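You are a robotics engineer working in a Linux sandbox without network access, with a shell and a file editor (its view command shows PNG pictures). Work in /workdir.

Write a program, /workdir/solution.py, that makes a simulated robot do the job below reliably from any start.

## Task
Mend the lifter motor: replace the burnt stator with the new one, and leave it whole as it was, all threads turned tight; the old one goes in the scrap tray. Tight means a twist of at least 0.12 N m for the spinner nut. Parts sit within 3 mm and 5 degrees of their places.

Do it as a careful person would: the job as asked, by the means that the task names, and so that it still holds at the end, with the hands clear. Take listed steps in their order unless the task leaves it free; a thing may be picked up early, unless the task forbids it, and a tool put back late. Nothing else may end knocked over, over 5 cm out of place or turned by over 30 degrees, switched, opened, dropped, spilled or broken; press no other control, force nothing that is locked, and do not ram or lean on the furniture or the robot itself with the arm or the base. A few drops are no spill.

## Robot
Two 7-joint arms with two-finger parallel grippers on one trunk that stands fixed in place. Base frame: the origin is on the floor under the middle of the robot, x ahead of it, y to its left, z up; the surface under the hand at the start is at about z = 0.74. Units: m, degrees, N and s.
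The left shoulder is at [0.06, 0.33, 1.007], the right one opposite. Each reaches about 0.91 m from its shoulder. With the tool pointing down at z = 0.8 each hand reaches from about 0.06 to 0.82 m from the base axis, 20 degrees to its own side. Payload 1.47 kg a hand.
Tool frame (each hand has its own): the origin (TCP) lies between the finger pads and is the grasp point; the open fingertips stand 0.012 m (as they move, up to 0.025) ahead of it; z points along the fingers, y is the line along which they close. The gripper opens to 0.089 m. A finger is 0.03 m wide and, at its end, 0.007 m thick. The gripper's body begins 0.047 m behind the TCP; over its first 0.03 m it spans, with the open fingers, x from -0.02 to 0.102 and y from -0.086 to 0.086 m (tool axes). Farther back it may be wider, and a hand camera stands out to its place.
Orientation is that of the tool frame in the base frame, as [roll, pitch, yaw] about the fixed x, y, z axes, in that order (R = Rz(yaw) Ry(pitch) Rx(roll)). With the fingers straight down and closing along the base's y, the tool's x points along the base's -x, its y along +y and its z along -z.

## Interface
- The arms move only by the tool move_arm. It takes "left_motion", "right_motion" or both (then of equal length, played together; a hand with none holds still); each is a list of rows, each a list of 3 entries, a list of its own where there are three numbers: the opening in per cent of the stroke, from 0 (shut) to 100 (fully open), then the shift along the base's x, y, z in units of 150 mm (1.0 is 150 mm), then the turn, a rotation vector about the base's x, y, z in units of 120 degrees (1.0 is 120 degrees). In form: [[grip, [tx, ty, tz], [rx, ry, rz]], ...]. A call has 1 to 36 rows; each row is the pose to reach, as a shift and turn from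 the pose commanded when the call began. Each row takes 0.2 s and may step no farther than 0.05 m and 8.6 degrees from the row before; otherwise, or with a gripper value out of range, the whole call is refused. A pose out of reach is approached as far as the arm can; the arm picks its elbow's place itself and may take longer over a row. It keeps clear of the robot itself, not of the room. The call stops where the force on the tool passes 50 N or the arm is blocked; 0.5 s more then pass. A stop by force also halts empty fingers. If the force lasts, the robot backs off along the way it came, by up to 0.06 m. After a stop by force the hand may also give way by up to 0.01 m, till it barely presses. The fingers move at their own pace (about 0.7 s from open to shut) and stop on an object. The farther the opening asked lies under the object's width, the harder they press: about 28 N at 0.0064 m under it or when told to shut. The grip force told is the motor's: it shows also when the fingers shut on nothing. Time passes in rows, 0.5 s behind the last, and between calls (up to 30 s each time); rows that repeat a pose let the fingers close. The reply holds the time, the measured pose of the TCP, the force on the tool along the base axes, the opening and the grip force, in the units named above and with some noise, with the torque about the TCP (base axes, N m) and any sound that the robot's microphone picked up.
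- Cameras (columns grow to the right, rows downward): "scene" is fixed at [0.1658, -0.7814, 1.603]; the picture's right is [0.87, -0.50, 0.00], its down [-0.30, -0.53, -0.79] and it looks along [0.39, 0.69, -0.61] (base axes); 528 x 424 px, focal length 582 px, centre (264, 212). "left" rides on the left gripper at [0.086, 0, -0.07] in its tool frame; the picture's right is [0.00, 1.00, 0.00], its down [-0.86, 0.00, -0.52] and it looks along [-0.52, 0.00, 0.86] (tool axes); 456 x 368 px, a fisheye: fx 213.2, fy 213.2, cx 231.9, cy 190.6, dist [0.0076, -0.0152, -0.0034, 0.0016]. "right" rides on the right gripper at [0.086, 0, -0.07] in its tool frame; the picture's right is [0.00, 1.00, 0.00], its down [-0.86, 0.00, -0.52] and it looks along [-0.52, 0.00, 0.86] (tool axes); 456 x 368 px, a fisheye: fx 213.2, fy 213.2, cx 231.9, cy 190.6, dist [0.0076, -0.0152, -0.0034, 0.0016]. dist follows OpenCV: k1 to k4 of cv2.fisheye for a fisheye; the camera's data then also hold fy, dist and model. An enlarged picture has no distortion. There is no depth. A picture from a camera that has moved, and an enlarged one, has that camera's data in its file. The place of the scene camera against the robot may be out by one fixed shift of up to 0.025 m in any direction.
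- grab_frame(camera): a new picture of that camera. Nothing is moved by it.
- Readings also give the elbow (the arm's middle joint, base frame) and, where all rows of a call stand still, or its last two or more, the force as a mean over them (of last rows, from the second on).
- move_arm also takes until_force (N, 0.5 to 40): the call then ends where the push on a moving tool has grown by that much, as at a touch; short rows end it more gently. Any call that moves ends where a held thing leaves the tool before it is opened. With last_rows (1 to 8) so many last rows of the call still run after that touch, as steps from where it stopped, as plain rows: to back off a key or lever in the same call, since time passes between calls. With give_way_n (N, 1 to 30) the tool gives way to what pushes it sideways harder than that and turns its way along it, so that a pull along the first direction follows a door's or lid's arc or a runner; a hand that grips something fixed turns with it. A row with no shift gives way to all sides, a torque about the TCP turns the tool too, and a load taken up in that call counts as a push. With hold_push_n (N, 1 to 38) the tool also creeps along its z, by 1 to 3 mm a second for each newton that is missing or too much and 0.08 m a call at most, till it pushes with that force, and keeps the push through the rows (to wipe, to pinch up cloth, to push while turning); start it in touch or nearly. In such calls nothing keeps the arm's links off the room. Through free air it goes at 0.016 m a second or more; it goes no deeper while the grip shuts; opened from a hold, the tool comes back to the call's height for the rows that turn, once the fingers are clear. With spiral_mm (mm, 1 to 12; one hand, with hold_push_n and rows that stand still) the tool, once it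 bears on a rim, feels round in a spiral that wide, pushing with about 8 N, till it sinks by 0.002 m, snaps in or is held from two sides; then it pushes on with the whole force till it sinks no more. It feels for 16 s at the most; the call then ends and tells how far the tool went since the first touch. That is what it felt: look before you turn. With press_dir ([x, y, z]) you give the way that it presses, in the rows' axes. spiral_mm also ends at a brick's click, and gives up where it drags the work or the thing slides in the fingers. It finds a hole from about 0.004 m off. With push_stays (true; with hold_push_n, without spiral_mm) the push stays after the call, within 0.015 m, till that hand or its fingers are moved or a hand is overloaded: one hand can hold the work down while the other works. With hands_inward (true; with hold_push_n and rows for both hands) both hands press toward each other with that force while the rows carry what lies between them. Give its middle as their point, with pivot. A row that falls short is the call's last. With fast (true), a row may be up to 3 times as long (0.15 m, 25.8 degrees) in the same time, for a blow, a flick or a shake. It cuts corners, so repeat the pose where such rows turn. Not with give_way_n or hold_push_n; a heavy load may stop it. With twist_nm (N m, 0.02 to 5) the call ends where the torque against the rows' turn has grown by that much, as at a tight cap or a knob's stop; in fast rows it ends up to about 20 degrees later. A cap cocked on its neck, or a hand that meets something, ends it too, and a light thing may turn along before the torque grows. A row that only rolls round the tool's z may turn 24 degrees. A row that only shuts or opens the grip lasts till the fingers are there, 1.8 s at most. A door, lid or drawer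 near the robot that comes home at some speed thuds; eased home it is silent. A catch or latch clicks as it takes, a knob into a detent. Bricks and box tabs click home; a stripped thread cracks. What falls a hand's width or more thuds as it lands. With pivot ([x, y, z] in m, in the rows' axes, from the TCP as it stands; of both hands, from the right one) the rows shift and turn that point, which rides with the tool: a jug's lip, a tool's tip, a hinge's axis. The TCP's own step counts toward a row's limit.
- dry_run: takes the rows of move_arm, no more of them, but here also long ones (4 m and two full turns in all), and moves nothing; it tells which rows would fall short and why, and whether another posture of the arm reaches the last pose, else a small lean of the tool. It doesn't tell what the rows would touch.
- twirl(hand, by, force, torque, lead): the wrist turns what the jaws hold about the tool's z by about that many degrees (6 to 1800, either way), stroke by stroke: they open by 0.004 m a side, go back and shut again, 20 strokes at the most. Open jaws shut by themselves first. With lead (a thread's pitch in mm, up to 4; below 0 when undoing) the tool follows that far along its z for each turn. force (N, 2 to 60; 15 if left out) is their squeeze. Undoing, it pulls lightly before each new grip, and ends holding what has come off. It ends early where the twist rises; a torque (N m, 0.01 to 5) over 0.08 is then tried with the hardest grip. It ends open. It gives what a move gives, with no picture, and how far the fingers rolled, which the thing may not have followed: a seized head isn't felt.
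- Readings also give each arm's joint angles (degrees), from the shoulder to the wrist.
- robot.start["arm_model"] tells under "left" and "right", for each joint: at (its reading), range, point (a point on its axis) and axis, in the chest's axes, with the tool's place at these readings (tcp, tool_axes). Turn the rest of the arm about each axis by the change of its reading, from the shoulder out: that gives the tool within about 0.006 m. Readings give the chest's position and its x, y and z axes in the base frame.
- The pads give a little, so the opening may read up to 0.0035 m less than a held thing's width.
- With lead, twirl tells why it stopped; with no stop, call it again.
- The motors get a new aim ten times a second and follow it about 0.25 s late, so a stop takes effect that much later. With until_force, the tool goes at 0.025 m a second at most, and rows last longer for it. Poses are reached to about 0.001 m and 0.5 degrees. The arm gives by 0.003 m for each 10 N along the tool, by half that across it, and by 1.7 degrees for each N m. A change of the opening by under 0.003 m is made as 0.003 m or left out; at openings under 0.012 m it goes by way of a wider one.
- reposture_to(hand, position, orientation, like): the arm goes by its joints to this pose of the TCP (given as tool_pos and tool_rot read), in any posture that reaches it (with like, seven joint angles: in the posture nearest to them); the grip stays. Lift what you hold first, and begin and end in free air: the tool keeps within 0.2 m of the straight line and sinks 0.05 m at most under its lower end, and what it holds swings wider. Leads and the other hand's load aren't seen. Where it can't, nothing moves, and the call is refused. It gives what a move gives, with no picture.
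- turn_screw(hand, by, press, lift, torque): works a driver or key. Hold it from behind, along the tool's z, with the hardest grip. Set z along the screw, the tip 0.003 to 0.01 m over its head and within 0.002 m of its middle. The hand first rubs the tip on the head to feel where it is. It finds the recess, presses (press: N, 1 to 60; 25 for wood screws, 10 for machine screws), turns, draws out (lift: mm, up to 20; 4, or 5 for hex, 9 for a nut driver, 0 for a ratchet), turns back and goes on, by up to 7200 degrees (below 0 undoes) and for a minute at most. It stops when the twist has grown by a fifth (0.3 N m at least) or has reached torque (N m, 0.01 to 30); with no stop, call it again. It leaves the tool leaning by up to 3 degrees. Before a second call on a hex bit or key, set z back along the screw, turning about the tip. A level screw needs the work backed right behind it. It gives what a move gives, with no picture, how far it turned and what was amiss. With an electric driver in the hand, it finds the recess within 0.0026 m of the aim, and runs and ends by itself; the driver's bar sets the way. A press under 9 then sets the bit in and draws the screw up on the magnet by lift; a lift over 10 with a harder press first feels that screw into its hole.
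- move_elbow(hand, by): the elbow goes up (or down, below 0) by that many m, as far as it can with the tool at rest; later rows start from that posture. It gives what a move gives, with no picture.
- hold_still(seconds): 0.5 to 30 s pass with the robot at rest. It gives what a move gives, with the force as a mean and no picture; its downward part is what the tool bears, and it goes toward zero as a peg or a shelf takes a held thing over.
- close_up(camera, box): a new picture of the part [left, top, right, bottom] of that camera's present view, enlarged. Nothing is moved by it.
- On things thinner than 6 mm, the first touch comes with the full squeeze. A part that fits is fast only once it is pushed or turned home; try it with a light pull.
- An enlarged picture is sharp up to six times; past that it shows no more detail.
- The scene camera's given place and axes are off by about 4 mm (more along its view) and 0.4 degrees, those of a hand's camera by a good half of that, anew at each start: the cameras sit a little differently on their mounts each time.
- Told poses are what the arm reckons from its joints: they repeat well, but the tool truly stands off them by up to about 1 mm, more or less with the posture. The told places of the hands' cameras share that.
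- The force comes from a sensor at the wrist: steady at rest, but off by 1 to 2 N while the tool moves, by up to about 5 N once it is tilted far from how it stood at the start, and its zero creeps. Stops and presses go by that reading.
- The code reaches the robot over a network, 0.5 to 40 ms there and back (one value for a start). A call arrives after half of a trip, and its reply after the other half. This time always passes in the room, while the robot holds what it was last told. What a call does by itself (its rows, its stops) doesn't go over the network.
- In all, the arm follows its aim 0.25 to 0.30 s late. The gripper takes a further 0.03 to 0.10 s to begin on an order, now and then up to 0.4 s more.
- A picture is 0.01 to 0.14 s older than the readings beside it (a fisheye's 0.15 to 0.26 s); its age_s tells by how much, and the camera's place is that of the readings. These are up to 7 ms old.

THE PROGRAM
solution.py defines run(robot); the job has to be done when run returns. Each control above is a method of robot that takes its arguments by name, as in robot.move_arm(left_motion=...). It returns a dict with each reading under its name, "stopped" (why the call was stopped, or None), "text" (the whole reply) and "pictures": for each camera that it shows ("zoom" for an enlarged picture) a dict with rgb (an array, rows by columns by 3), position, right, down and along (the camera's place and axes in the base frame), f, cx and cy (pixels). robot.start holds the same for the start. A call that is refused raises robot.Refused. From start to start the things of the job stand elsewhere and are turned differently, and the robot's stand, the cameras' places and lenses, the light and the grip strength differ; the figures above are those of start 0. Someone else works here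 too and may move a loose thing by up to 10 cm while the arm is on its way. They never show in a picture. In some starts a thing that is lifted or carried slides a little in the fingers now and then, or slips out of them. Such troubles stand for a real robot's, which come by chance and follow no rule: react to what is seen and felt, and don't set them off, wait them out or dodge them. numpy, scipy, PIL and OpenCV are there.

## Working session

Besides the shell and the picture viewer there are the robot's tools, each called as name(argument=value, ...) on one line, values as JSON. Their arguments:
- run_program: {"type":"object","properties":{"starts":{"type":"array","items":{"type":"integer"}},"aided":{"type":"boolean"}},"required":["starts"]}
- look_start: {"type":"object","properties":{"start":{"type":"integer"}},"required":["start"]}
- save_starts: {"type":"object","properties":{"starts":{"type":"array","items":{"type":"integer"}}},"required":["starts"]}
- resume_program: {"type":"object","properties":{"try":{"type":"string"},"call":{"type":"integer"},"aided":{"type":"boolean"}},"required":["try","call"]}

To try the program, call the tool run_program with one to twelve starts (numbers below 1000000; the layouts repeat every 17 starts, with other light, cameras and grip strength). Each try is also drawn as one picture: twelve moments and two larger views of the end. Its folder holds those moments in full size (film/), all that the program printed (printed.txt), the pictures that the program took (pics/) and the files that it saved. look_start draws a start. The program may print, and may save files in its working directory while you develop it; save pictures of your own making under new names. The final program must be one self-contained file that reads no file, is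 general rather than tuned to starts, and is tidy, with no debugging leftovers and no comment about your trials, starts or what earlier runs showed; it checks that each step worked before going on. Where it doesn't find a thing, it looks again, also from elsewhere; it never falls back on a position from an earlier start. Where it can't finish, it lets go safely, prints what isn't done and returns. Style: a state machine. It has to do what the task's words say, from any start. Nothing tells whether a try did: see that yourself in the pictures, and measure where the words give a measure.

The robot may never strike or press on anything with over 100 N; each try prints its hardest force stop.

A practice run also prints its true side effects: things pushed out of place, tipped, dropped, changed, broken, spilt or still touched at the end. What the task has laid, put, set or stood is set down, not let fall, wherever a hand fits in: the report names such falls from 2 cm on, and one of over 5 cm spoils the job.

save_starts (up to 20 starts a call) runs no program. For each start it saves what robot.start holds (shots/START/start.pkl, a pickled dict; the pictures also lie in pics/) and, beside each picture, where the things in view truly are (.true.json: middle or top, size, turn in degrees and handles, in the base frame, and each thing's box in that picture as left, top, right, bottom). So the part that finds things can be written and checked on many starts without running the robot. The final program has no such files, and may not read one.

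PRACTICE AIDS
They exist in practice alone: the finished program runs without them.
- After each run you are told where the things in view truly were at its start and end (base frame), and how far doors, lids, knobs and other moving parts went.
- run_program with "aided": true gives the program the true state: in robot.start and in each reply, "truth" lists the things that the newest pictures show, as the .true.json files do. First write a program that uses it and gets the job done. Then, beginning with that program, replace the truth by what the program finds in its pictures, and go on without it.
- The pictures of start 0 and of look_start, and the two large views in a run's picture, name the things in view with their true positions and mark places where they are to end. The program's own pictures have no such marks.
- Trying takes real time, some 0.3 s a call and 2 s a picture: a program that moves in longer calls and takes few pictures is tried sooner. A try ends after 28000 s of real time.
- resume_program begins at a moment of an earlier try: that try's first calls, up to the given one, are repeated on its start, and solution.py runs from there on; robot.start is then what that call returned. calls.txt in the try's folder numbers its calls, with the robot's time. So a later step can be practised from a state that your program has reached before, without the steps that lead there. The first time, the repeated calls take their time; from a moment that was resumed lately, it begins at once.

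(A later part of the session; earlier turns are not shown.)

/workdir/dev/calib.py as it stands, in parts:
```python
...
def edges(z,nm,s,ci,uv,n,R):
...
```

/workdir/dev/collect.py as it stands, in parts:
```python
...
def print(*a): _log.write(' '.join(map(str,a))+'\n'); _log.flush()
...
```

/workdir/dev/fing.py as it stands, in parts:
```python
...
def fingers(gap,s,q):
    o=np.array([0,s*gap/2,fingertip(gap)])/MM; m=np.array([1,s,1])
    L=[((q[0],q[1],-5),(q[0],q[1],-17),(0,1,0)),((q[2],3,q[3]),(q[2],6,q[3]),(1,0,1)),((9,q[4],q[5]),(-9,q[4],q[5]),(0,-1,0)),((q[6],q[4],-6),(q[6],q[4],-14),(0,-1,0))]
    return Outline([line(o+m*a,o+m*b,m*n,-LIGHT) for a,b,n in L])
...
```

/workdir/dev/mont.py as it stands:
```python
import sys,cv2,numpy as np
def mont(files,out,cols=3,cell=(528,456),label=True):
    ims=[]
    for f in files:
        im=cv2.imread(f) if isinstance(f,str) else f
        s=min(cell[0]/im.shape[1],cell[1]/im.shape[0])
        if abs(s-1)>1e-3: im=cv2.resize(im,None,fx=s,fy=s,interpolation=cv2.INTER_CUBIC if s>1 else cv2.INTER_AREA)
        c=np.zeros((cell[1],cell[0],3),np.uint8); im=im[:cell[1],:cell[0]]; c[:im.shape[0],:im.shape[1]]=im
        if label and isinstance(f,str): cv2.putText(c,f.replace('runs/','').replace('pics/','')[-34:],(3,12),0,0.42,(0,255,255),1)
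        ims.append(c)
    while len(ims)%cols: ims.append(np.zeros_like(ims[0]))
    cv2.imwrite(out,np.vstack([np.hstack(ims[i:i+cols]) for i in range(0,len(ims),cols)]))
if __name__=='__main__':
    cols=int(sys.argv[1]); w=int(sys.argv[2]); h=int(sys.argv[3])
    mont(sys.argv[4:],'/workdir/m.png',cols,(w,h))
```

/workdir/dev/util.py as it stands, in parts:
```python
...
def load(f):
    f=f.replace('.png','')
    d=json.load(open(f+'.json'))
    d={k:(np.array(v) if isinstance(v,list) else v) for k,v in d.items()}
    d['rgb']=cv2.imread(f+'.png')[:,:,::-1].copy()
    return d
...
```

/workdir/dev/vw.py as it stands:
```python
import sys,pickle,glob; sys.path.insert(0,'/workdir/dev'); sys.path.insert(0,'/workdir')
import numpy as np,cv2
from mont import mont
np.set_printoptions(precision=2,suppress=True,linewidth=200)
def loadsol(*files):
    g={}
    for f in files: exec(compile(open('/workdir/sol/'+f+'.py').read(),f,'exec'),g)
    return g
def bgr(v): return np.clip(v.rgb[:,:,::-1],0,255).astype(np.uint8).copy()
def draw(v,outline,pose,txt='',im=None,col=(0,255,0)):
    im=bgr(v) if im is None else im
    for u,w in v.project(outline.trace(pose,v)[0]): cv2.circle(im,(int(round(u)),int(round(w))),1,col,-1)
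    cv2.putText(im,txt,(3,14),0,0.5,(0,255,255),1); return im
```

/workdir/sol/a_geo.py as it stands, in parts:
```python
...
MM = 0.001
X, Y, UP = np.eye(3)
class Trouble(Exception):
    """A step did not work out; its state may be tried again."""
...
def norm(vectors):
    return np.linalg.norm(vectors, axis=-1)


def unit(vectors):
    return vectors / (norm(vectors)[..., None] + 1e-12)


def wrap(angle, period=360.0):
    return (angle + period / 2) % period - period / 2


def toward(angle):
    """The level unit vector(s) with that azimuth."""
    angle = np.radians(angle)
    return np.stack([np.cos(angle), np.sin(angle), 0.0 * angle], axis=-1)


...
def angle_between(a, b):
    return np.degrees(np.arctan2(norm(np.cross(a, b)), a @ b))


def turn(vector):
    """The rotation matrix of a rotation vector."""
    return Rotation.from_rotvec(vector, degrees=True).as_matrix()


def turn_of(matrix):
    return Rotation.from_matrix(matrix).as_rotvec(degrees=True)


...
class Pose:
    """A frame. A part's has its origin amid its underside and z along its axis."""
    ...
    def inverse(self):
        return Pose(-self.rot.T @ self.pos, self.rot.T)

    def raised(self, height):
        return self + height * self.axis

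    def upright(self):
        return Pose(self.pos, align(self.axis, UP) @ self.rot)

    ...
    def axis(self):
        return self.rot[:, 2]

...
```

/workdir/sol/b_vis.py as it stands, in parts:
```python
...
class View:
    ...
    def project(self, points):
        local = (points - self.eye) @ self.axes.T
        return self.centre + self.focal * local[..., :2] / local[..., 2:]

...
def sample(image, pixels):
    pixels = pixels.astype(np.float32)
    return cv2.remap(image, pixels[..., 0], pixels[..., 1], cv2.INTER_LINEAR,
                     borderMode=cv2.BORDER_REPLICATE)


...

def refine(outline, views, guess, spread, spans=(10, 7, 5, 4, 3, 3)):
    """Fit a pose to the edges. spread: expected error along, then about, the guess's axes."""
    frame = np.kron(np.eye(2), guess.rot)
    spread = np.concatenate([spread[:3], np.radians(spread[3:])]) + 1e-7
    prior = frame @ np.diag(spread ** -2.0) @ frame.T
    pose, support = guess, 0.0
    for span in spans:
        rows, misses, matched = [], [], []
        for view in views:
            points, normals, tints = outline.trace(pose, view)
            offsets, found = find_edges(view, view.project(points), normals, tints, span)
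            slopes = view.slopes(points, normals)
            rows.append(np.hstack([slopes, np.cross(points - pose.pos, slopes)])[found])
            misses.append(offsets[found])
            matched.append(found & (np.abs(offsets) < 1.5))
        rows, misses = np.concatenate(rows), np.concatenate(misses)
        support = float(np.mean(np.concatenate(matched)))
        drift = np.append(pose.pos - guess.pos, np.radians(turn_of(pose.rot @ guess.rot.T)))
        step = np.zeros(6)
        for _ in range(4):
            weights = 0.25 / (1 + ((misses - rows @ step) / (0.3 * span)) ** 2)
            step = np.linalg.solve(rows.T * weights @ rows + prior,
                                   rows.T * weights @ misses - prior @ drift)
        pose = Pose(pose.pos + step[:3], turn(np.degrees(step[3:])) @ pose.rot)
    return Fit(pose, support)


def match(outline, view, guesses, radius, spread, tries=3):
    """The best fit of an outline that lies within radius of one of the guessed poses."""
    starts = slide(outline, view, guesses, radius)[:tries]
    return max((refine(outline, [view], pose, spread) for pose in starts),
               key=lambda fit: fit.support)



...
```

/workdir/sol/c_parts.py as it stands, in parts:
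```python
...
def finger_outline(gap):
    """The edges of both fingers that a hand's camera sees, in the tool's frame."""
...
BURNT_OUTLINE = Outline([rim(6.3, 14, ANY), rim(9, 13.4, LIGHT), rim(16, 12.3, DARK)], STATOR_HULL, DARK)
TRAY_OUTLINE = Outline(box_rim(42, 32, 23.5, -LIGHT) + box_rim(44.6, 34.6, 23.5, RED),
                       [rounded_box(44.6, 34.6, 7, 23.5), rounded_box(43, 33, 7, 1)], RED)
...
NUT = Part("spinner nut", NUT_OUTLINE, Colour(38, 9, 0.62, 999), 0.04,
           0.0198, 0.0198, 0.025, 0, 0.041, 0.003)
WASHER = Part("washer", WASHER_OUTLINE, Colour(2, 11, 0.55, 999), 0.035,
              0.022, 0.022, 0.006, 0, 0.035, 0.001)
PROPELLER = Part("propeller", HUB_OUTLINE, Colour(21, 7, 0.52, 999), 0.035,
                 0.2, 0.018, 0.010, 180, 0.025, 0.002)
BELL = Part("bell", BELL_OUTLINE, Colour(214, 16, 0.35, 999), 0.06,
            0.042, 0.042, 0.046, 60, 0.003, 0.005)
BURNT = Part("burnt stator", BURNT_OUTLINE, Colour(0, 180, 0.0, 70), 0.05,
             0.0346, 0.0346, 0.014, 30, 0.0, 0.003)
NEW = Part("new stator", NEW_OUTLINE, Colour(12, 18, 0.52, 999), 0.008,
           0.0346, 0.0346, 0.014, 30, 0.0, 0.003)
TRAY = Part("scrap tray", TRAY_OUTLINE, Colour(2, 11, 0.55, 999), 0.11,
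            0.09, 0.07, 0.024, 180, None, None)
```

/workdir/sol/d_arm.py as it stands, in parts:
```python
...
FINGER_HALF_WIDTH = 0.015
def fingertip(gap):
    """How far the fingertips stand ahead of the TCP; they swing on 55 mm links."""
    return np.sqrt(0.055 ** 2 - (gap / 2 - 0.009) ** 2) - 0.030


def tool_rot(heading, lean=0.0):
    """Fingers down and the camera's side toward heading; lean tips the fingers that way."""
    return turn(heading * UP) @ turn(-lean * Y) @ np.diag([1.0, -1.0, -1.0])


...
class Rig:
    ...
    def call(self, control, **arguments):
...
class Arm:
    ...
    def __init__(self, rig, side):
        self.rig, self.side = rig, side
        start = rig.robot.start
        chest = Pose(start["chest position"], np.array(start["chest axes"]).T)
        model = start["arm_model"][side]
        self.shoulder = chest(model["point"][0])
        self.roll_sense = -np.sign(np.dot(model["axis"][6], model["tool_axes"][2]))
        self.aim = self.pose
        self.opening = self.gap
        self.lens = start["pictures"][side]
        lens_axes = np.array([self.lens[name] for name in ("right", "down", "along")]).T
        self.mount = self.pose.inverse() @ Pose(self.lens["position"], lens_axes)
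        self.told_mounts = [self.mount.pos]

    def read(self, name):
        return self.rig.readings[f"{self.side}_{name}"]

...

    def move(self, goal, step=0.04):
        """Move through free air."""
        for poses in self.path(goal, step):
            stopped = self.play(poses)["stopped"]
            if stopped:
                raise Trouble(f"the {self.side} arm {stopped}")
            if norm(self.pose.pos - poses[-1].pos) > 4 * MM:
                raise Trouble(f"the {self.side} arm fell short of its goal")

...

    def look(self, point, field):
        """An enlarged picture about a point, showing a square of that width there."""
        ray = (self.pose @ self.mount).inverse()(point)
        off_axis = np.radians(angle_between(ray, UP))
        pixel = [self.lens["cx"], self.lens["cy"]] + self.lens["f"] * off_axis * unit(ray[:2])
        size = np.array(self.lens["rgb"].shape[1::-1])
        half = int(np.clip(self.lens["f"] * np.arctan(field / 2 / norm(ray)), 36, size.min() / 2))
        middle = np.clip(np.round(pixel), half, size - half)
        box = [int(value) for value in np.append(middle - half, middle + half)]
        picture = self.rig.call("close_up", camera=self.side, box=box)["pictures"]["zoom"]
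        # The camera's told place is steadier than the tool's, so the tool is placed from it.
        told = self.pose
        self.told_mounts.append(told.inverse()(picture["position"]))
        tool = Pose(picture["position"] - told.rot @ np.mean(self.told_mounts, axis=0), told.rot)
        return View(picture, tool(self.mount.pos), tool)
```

```bash
cd /workdir; sed -i 's/44\.6, 34\.6/44.9, 34.9/g' sol/c_parts.py; cat >> sol/c_parts.py <<'E'
OLD_BUILD = [BURNT, BELL, PROPELLER, WASHER, NUT]
NEW_BUILD = [NEW, BELL, PROPELLER, WASHER, NUT]
E
cat > sol/e_bench.py <<'E'

# ----------------------------------------------------------------------------- planning

# An obstacle: all that lies under a rectangle, widened by radius. top is the rectangle's frame.
Block = namedtuple("Block", "top half_x half_y radius")
# grip: the tool in the part's frame. turn: what is added to the target's yaw.
Plan = namedtuple("Plan", "cost arm grip turn")

BOARD_TOP, TABLE_TOP, POST_TOP = -0.024, -0.038, 0.017  # over the stator's seat
BOARD_HALF = np.array([0.13, 0.21])
TRAY_FLOOR = 0.004
FINGER_PLAY = 0.013
HEADINGS = np.arange(0.0, 360.0, 15.0)


def block(frame, middle, half_x=0.0, half_y=0.0, radius=0.0):
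    return Block(frame @ Pose(middle), half_x, half_y, radius)


def shape(part, pose):
    """The blocks that a part fills."""
    if part is TRAY:
        return ([block(pose, (x, 0, part.height), 0, 0.033, 0.002) for x in (-0.0435, 0.0435)]
                + [block(pose, (0, y, part.height), 0.043, 0, 0.002) for y in (-0.0335, 0.0335)])
    if part is PROPELLER:
        return [block(pose, (0, 0, part.height), 0.09, 0, 0.011)]
    discs = [(part.width / 2, 0.0), (part.width / 2, part.height)]
    if part is BELL:
        discs[1:] = (part.width / 2, 0.019), (0.005, part.height)
    rise = np.sin(np.radians(pose.tilt)) * UP
    return [Block(pose.raised(height).upright() + radius * rise, 0, 0, radius)
            if pose.tilt < 90 else Block(Pose(pose.raised(height).pos + radius * rise), 0, 0, radius)
            for radius, height in discs]


def gaps(points, obstacle):
    """How far points are beside a block, and how far above it."""
    local = obstacle.top.inverse()(points)
    beside = np.maximum(np.abs(local[..., :2]) - [obstacle.half_x, obstacle.half_y], 0.0)
    return norm(beside) - obstacle.radius, local[..., 2]


def clearance(points, blocks):
    """The least distance from the blocks; heights are known well, so they count tenfold."""
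    return min(np.maximum(beside, 10 * above).min()
               for beside, above in (gaps(points, obstacle) for obstacle in blocks))


def grip_on(part, heading, lean):
    """The tool in the frame of a part that it holds by the sides, as low down as it may."""
    anchor = np.array([-0.012 * lean / 45, 0.0, fingertip(part.width)])
    height = part.depth + (FINGER_HALF_WIDTH + anchor[0]) * np.sin(np.radians(lean))
    rot = tool_rot(heading, lean)
    return Pose(height * UP - rot @ anchor, rot)


class Bench:
    """What is known of the things on the table, and where a hand has room among them."""

    def __init__(self):
        self.motor = None  # the stator's seat; its y runs along the boom
        self.mounted = list(OLD_BUILD)
        self.loose = {}
        self.yaws = dict.fromkeys(OLD_BUILD + [NEW], 0.0)

    def seat(self, part):
        return self.motor @ Pose(part.seat * UP, turn(self.yaws[part] * UP))

    def pose(self, part):
        return self.seat(part) if part in self.mounted else self.loose[part]

    def forget(self, part):
        self.loose.pop(part, None)
        self.mounted = [other for other in self.mounted if other is not part]

    def things(self, but=None):
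        """Blocks for all that stands on the board or beside it."""
        motor = self.motor
        blocks = [block(motor, (0, 0, 0), radius=0.022), block(motor, (0, 0, POST_TOP), radius=0.006),
                  block(motor, (0, 0, -0.008), 0.021, 0.021),
                  block(motor, (0, 0.06, -0.006), 0, 0.06, 0.009),
                  block(motor, (0, 0.13, 0.002), 0.022, 0.022)]
        blocks += [block(motor, (x, y, -0.008), radius=0.007)
                   for x, y in ((-0.085, 0.0), (-0.082, 0.062), (0.088, 0.087))]
        for part in self.mounted + list(self.loose):
            if part is not but:
                blocks += shape(part, self.pose(part))
        return blocks

    def surroundings(self):
        """Blocks for the table, the board and the leaflet that leans behind it."""
        board = Pose(self.motor.pos, turn(wrap(self.motor.yaw, 180) * UP))
        leaflet = board @ Pose((0.13, 0, TABLE_TOP), turn(-63.4 * Y))
        give = 0.003
        return [block(board, (0, 0, TABLE_TOP - give), 2.0, 2.0), Block(leaflet, 1.0, 0.3, 0.0),
                block(board, (0, 0, BOARD_TOP - give), *BOARD_HALF)]

    def top(self):
        """The height of the motor as it is now built."""
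        return self.motor.pos[2] + max([POST_TOP] + [part.seat + part.height for part in self.mounted])

    def above(self, pose):
        """A tool pose, raised to where the fingers and their load pass over everything."""
        level = max(obstacle.top.pos[2] for obstacle in self.things()) + 0.043
        return pose + max(level - pose.pos[2], 0.0) * UP

    def cost(self, arm, tool, skin, blocks):
        """How awkward a tool pose is; infinite if it is out of reach or without room."""
        slack = min(arm.slack(tool), arm.slack(self.above(tool)))
        roll, lean = abs(arm.roll(tool)), angle_between(tool.axis, -UP)
        if slack < 0.008 or roll > 125 or lean > 66:
            return np.inf
        room = clearance(tool(skin), blocks)
        if room < 0.003:
            return np.inf
        return (0.05 * roll + 0.3 * lean + 100 * abs(tool.rot[2, 1])
                + 300 * max(0.035 - slack, 0.0) + 3000 * max(0.015 - room, 0.0))

    def plan(self, part, arms, leans, target=None, period=15):
        """The best way to grip a part, and to bring it to target but for turns by period."""
        skin = hand_skin(part.width + FINGER_PLAY)
        blocks = self.things(but=part) + self.surroundings()
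        headings = HEADINGS[::12] if part is PROPELLER else HEADINGS
        turns = wrap(headings - headings[:, None])
        plans = []
        for arm, lean in itertools.product(arms, leans):
            grips = [grip_on(part, heading, lean) for heading in headings]
            first, last = ([self.cost(arm, pose @ grip, skin, blocks) for grip in grips]
                           for pose in (self.pose(part), target or self.pose(part)))
            costs = np.add.outer(first, last) + 0.02 * np.abs(turns) + np.where(turns % period, np.inf, 0)
            best = np.unravel_index(np.argmin(costs), costs.shape)
            plans.append(Plan(costs[best], arm, grips[best[0]], turns[best]))
        best = min(plans, key=lambda plan: plan.cost)
        return best if np.isfinite(best.cost) else None

    def spots(self, part, fitter):
        """Free places for a part on the board, the best first; fitter is to reach them easily."""
        blocks = self.things(but=part)
        grid = np.array(list(itertools.product(np.arange(-0.12, 0.121, 0.01),
                                               np.arange(-0.2, 0.201, 0.01), [BOARD_TOP])))
        strain = np.maximum(norm((self.motor(grid) - fitter.shoulder)[:, :2]) - 0.68, 0.0)
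        reach = np.linspace(-0.5, 0.5, 13) * (part.length - part.width)
        ranked = []
        for yaw in (0.0, 90.0) if part is PROPELLER else (0.0,):
            points = grid[:, None] + reach[:, None] * toward(yaw)
            room = np.min([gaps(self.motor(points), obstacle)[0] for obstacle in blocks]
                          + [np.min(BOARD_HALF - np.abs(points[..., :2]), axis=-1) + 0.01], axis=0)
            room -= part.width / 2
            ease = np.minimum(np.minimum(room[:, 6], 0.032), room.min(axis=1) + 0.017)
            merit = ease - 0.04 * norm(grid[:, :2]) - strain
            ranked += [(merit[k], self.motor @ Pose(grid[k], turn(yaw * UP)))
                       for k in np.flatnonzero(room.min(axis=1) > 0.006)]
        return [spot for _, spot in sorted(ranked, key=lambda pair: -pair[0])]

    def best_turn(self, arm, part, in_hand, target):
        """The cost and pose of the easiest way to lay a held part on target."""
        skin = hand_skin(part.width + FINGER_PLAY)
        blocks = self.things(but=part) + self.surroundings()
        options = []
        for heading in HEADINGS[::12] if part is PROPELLER else HEADINGS:
            pose = target @ Pose((0, 0, 0), turn(heading * UP))
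            tool = pose @ in_hand.inverse()
            swing = abs(arm.roll(tool) - arm.roll(arm.aim))
            options.append((self.cost(arm, tool, skin, blocks) + 0.06 * swing, pose))
        return min(options, key=lambda option: option[0])
E
python - <<'E'
s=open('/workdir/sol/d_arm.py').read()
s=s.replace('''def tool_rot(''','''def hand_skin(gap):
    """Points on the fingers, knuckles, body and camera of a gripper, in the tool's frame."""
    tip, inner = fingertip(gap), gap / 2
    boxes = [((-0.015, inner, tip - 0.02), (0.015, inner + 0.0075, tip), 0.006),
             ((-0.015, inner, -0.035), (0.015, inner + 0.015, tip - 0.02), 0.01),
             ((-0.02, 0, -0.077), (0.02, 0.05 + 0.4 * gap, -0.035), 0.014),
             ((-0.072, 0, -0.15), (0.04, 0.06, -0.095), 0.02),
             ((0.02, 0, -0.12), (0.11, 0.022, -0.047), 0.02)]
    half = np.array([point for low, high, pitch in boxes for point in itertools.product(
        *(np.linspace(a, b, int(np.ceil((b - a) / pitch)) + 1) for a, b in zip(low, high)))])
    return np.concatenate([half, half * [1, -1, 1]])


def tool_rot(''')
s=s.replace('''        self.aim = self.pose
        self.opening''','''        self.home = Pose(self.shoulder * [1, 1.09, 0] + [0.42, 0, 1.0], tool_rot(0, 15))
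        self.aim = self.pose
        self.opening''')
s=s.replace('''    def move(self, goal, step=0.04):
        """Move through free air."""
''','''    def move(self, goal, step=0.04):
        """Move through free air."""
        if norm(goal.pos - self.aim.pos) < 0.3 * MM and norm(turn_of(goal.rot @ self.aim.rot.T)) < 0.3:
            return
''')
s=s.replace('''    def look(self''','''    def twirl(self, **arguments):
        reply = self.rig.call("twirl", hand=self.side, **arguments)
        self.aim = self.pose
        self.opening = 0.0 if self.read("grasp_force") > 5 else self.gap
        return reply

    def calibrate(self):
        """Correct the camera's place on the hand by what it sees of the fingers."""
        view = self.look(self.pose(fingertip(self.gap) * UP), 0.12)
        outline, spread = finger_outline(self.gap), np.array([3 * MM] * 3 + [0] * 3)
        guesses = [view.tool + shift * unit(view.tool.pos - view.eye) for shift in (-3 * MM, 0, 3 * MM)]
        fit = match(outline, view, guesses, 6 * MM, spread)
        if fit.support < 0.5:
            raise Trouble(f"the {self.side} camera does not see its fingers")
        self.mount += -view.tool.inverse()(fit.pose.pos)

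    def look(self''')
open('/workdir/sol/d_arm.py','w').write(s)
s=open('/workdir/sol/b_vis.py').read()
s=s.replace('''def refine(outline, views, guess, spread, spans=(10, 7, 5, 4, 3, 3)):
    """Fit a pose to the edges. spread: expected error along, then about, the guess's axes."""
    frame = np.kron(np.eye(2), guess.rot)''','''def refine(outline, views, guess, spread, axes=None, spans=(10, 7, 5, 4, 3, 3)):
    """Fit a pose to the edges. spread: expected error along, then about, axes or the guess's."""
    frame = np.kron(np.eye(2), guess.rot if axes is None else axes)''')
s=s.replace("def match(outline, view, guesses, radius, spread, tries=3):","def match(outline, view, guesses, radius, spread, axes=None, tries=4):").replace("refine(outline, [view], pose, spread) for","refine(outline, [view], pose, spread, axes) for")
s+='''

def teeth(view, pose):
    """A stator's pose, turned by the least angle that puts a tooth on its x axis."""
    angles = np.arange(0.0, 360.0, 2.0)
    shades = sample(view.rgb, view.project(pose(0.0125 * toward(angles) + 0.013 * UP))[None])[0, :, 0]
    phase = np.angle(shades @ np.exp(12j * np.radians(angles)), deg=True) / 12
    return pose @ Pose((0, 0, 0), turn(phase * UP))
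'''
open('/workdir/sol/b_vis.py','w').write(s)
E
cat > dev/t3.py <<'E'
from vw import *
g=loadsol('a_geo','b_vis','d_arm','c_parts','e_bench'); globals().update(g)
from scipy.spatial import cKDTree
print(len(hand_skin(.03)))
for py,lean in((.07,0),(.07,-20),(.07,-30),(.08,-20),(.08,-25)):
    rot=tool_rot(90,lean); L=Pose(np.array([0,py,.772])-rot@[0.015*(lean<0),0,fingertip(0)],rot)
    t=cKDTree(L(hand_skin(0)))
    print(py,lean,L(hand_skin(0))[L(hand_skin(0))[:,1]>.11][:,2].min() if lean else '',np.array([[min(t.query((Pose([0,0,.781+dz])@grip_on(BELL,h,45))(hand_skin(.055)))[0].min() for dz in(0,.03,.06))*1000 for h in(15,30,45,60)]]))
import pickle
for k in range(18):
    s=pickle.load(open('/workdir/shots/%d/start.pkl'%k,'rb')); print(k,s['chest position'],s['arm_model']['left']['point'][0],s['left_tool_pos'],s['right_tool_pos'],s['left_finger_gap'])
E
cd dev; python t3.py
```

```text
896
0.07 0  [[1.38 1.95 1.49 1.02]]
0.07 -20 0.8064693044324446 [[1.92 3.5  4.02 4.43]]
0.07 -30 0.7862117923622184 [[ 6.04  7.21 17.24 13.13]]
0.08 -20 0.8064693044324446 [[5.61 6.98 4.76 7.34]]
0.08 -25 0.7964335253379252 [[ 4.28  6.45 15.32 11.85]]
0 [-0.0002, -0.0, 1.007] [0.06, 0.33, 0.0] [0.4845, 0.2258, 1.0048] [0.4153, -0.204, 1.0931] 0.0888
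1 [0.0002, -0.0002, 1.0071] [0.06, 0.33, 0.0] [0.4463, 0.2936, 1.0456] [0.383, -0.0817, 1.1047] 0.0888
2 [0.0, 0.0001, 1.007] [0.06, 0.33, 0.0] [0.447, 0.2927, 1.0464] [0.4448, -0.1273, 1.0582] 0.0887
3 [0.0003, 0.0001, 1.007] [0.06, 0.33, 0.0] [0.3468, 0.1819, 1.1066] [0.4415, -0.139, 1.0505] 0.0889
4 [-0.0001, 0.0001, 1.007] [0.06, 0.33, 0.0] [0.4816, 0.2163, 1.0024] [0.3709, -0.1238, 1.0989] 0.0887
5 [-0.0002, 0.0001, 1.007] [0.06, 0.33, 0.0] [0.4044, 0.2249, 1.0571] [0.423, -0.187, 1.0669] 0.0889
6 [0.0001, -0.0001, 1.0071] [0.06, 0.33, 0.0] [0.5272, 0.3333, 1.0038] [0.3867, -0.0581, 1.0911] 0.0888
7 [-0.0001, 0.0001, 1.0069] [0.06, 0.33, 0.0] [0.4136, 0.2085, 1.051] [0.381, -0.0899, 1.0582] 0.089
8 [0.0001, -0.0001, 1.0069] [0.06, 0.33, 0.0] [0.3895, 0.2503, 1.081] [0.3792, -0.0972, 1.0613] 0.0889
9 [0.0, 0.0003, 1.0069] [0.06, 0.33, 0.0] [0.4103, 0.214, 1.0529] [0.4288, -0.1739, 1.076] 0.0888
10 [0.0, -0.0, 1.0069] [0.06, 0.33, 0.0] [0.4077, 0.2204, 1.052] [0.4487, -0.1145, 1.0119] 0.0888
11 [0.0002, -0.0001, 1.007] [0.06, 0.33, 0.0] [0.4538, 0.2815, 1.0213] [0.4622, -0.0316, 1.0262] 0.0889
12 [-0.0001, 0.0001, 1.0072] [0.06, 0.33, 0.0] [0.3432, 0.1896, 1.1068] [0.4512, -0.1025, 1.0511] 0.0889
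13 [-0.0, 0.0002, 1.0071] [0.06, 0.33, 0.0] [0.4158, 0.2038, 1.0461] [0.375, -0.1129, 1.0644] 0.0889
14 [-0.0001, -0.0001, 1.0071] [0.06, 0.33, 0.0] [0.4309, 0.3154, 1.0161] [0.3904, -0.0315, 1.0632] 0.0888
15 [0.0001, 0.0002, 1.0069] [0.06, 0.33, 0.0] [0.3916, 0.2469, 1.0869] [0.3646, -0.1429, 1.082] 0.0888
16 [-0.0001, 0.0002, 1.007] [0.06, 0.33, 0.0] [0.375, 0.2714, 1.106] [0.4524, -0.0979, 1.0396] 0.0888
17 [0.0001, 0.0003, 1.0069] [0.06, 0.33, 0.0] [0.4188, 0.1974, 1.0217] [0.4129, -0.2097, 1.0856] 0.0888
```

```bash
cd /workdir/dev; cat > t3.py <<'E'
from vw import *
g=loadsol('a_geo','b_vis','d_arm','c_parts','e_bench'); globals().update(g)
from scipy.spatial import cKDTree
for py,lean in((.07,20),(.07,25),(.07,30),(.075,30),(.08,25)):
    rot=turn(-lean*X)@tool_rot(0); L=Pose(np.array([0,py,.772])-rot@[0,0,fingertip(0)],rot); S=L(hand_skin(0))
    t=cKDTree(S)
    print(py,lean,S[S[:,1]>.105][:,2].min(),np.array([[min(t.query((Pose([0,0,.781+dz])@grip_on(BELL,h,45))(hand_skin(.055)))[0].min() for dz in(0,.02,.04,.06,.08))*1000 for h in(15,30,45,60)]]))
E
python t3.py
```

```text
0.07 20 0.8105838994326687 [[ 2.61  5.45  8.96 11.15]]
0.07 25 0.8045756536718169 [[ 7.27 11.6  13.7  16.99]]
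0.07 30 0.7983194875168051 [[14.66 17.73 19.81 23.49]]
0.075 30 0.7983194875168051 [[16.51 22.6  24.65 28.48]]
0.08 25 0.7926819845691523 [[13.42 21.1  23.15 26.94]]
```

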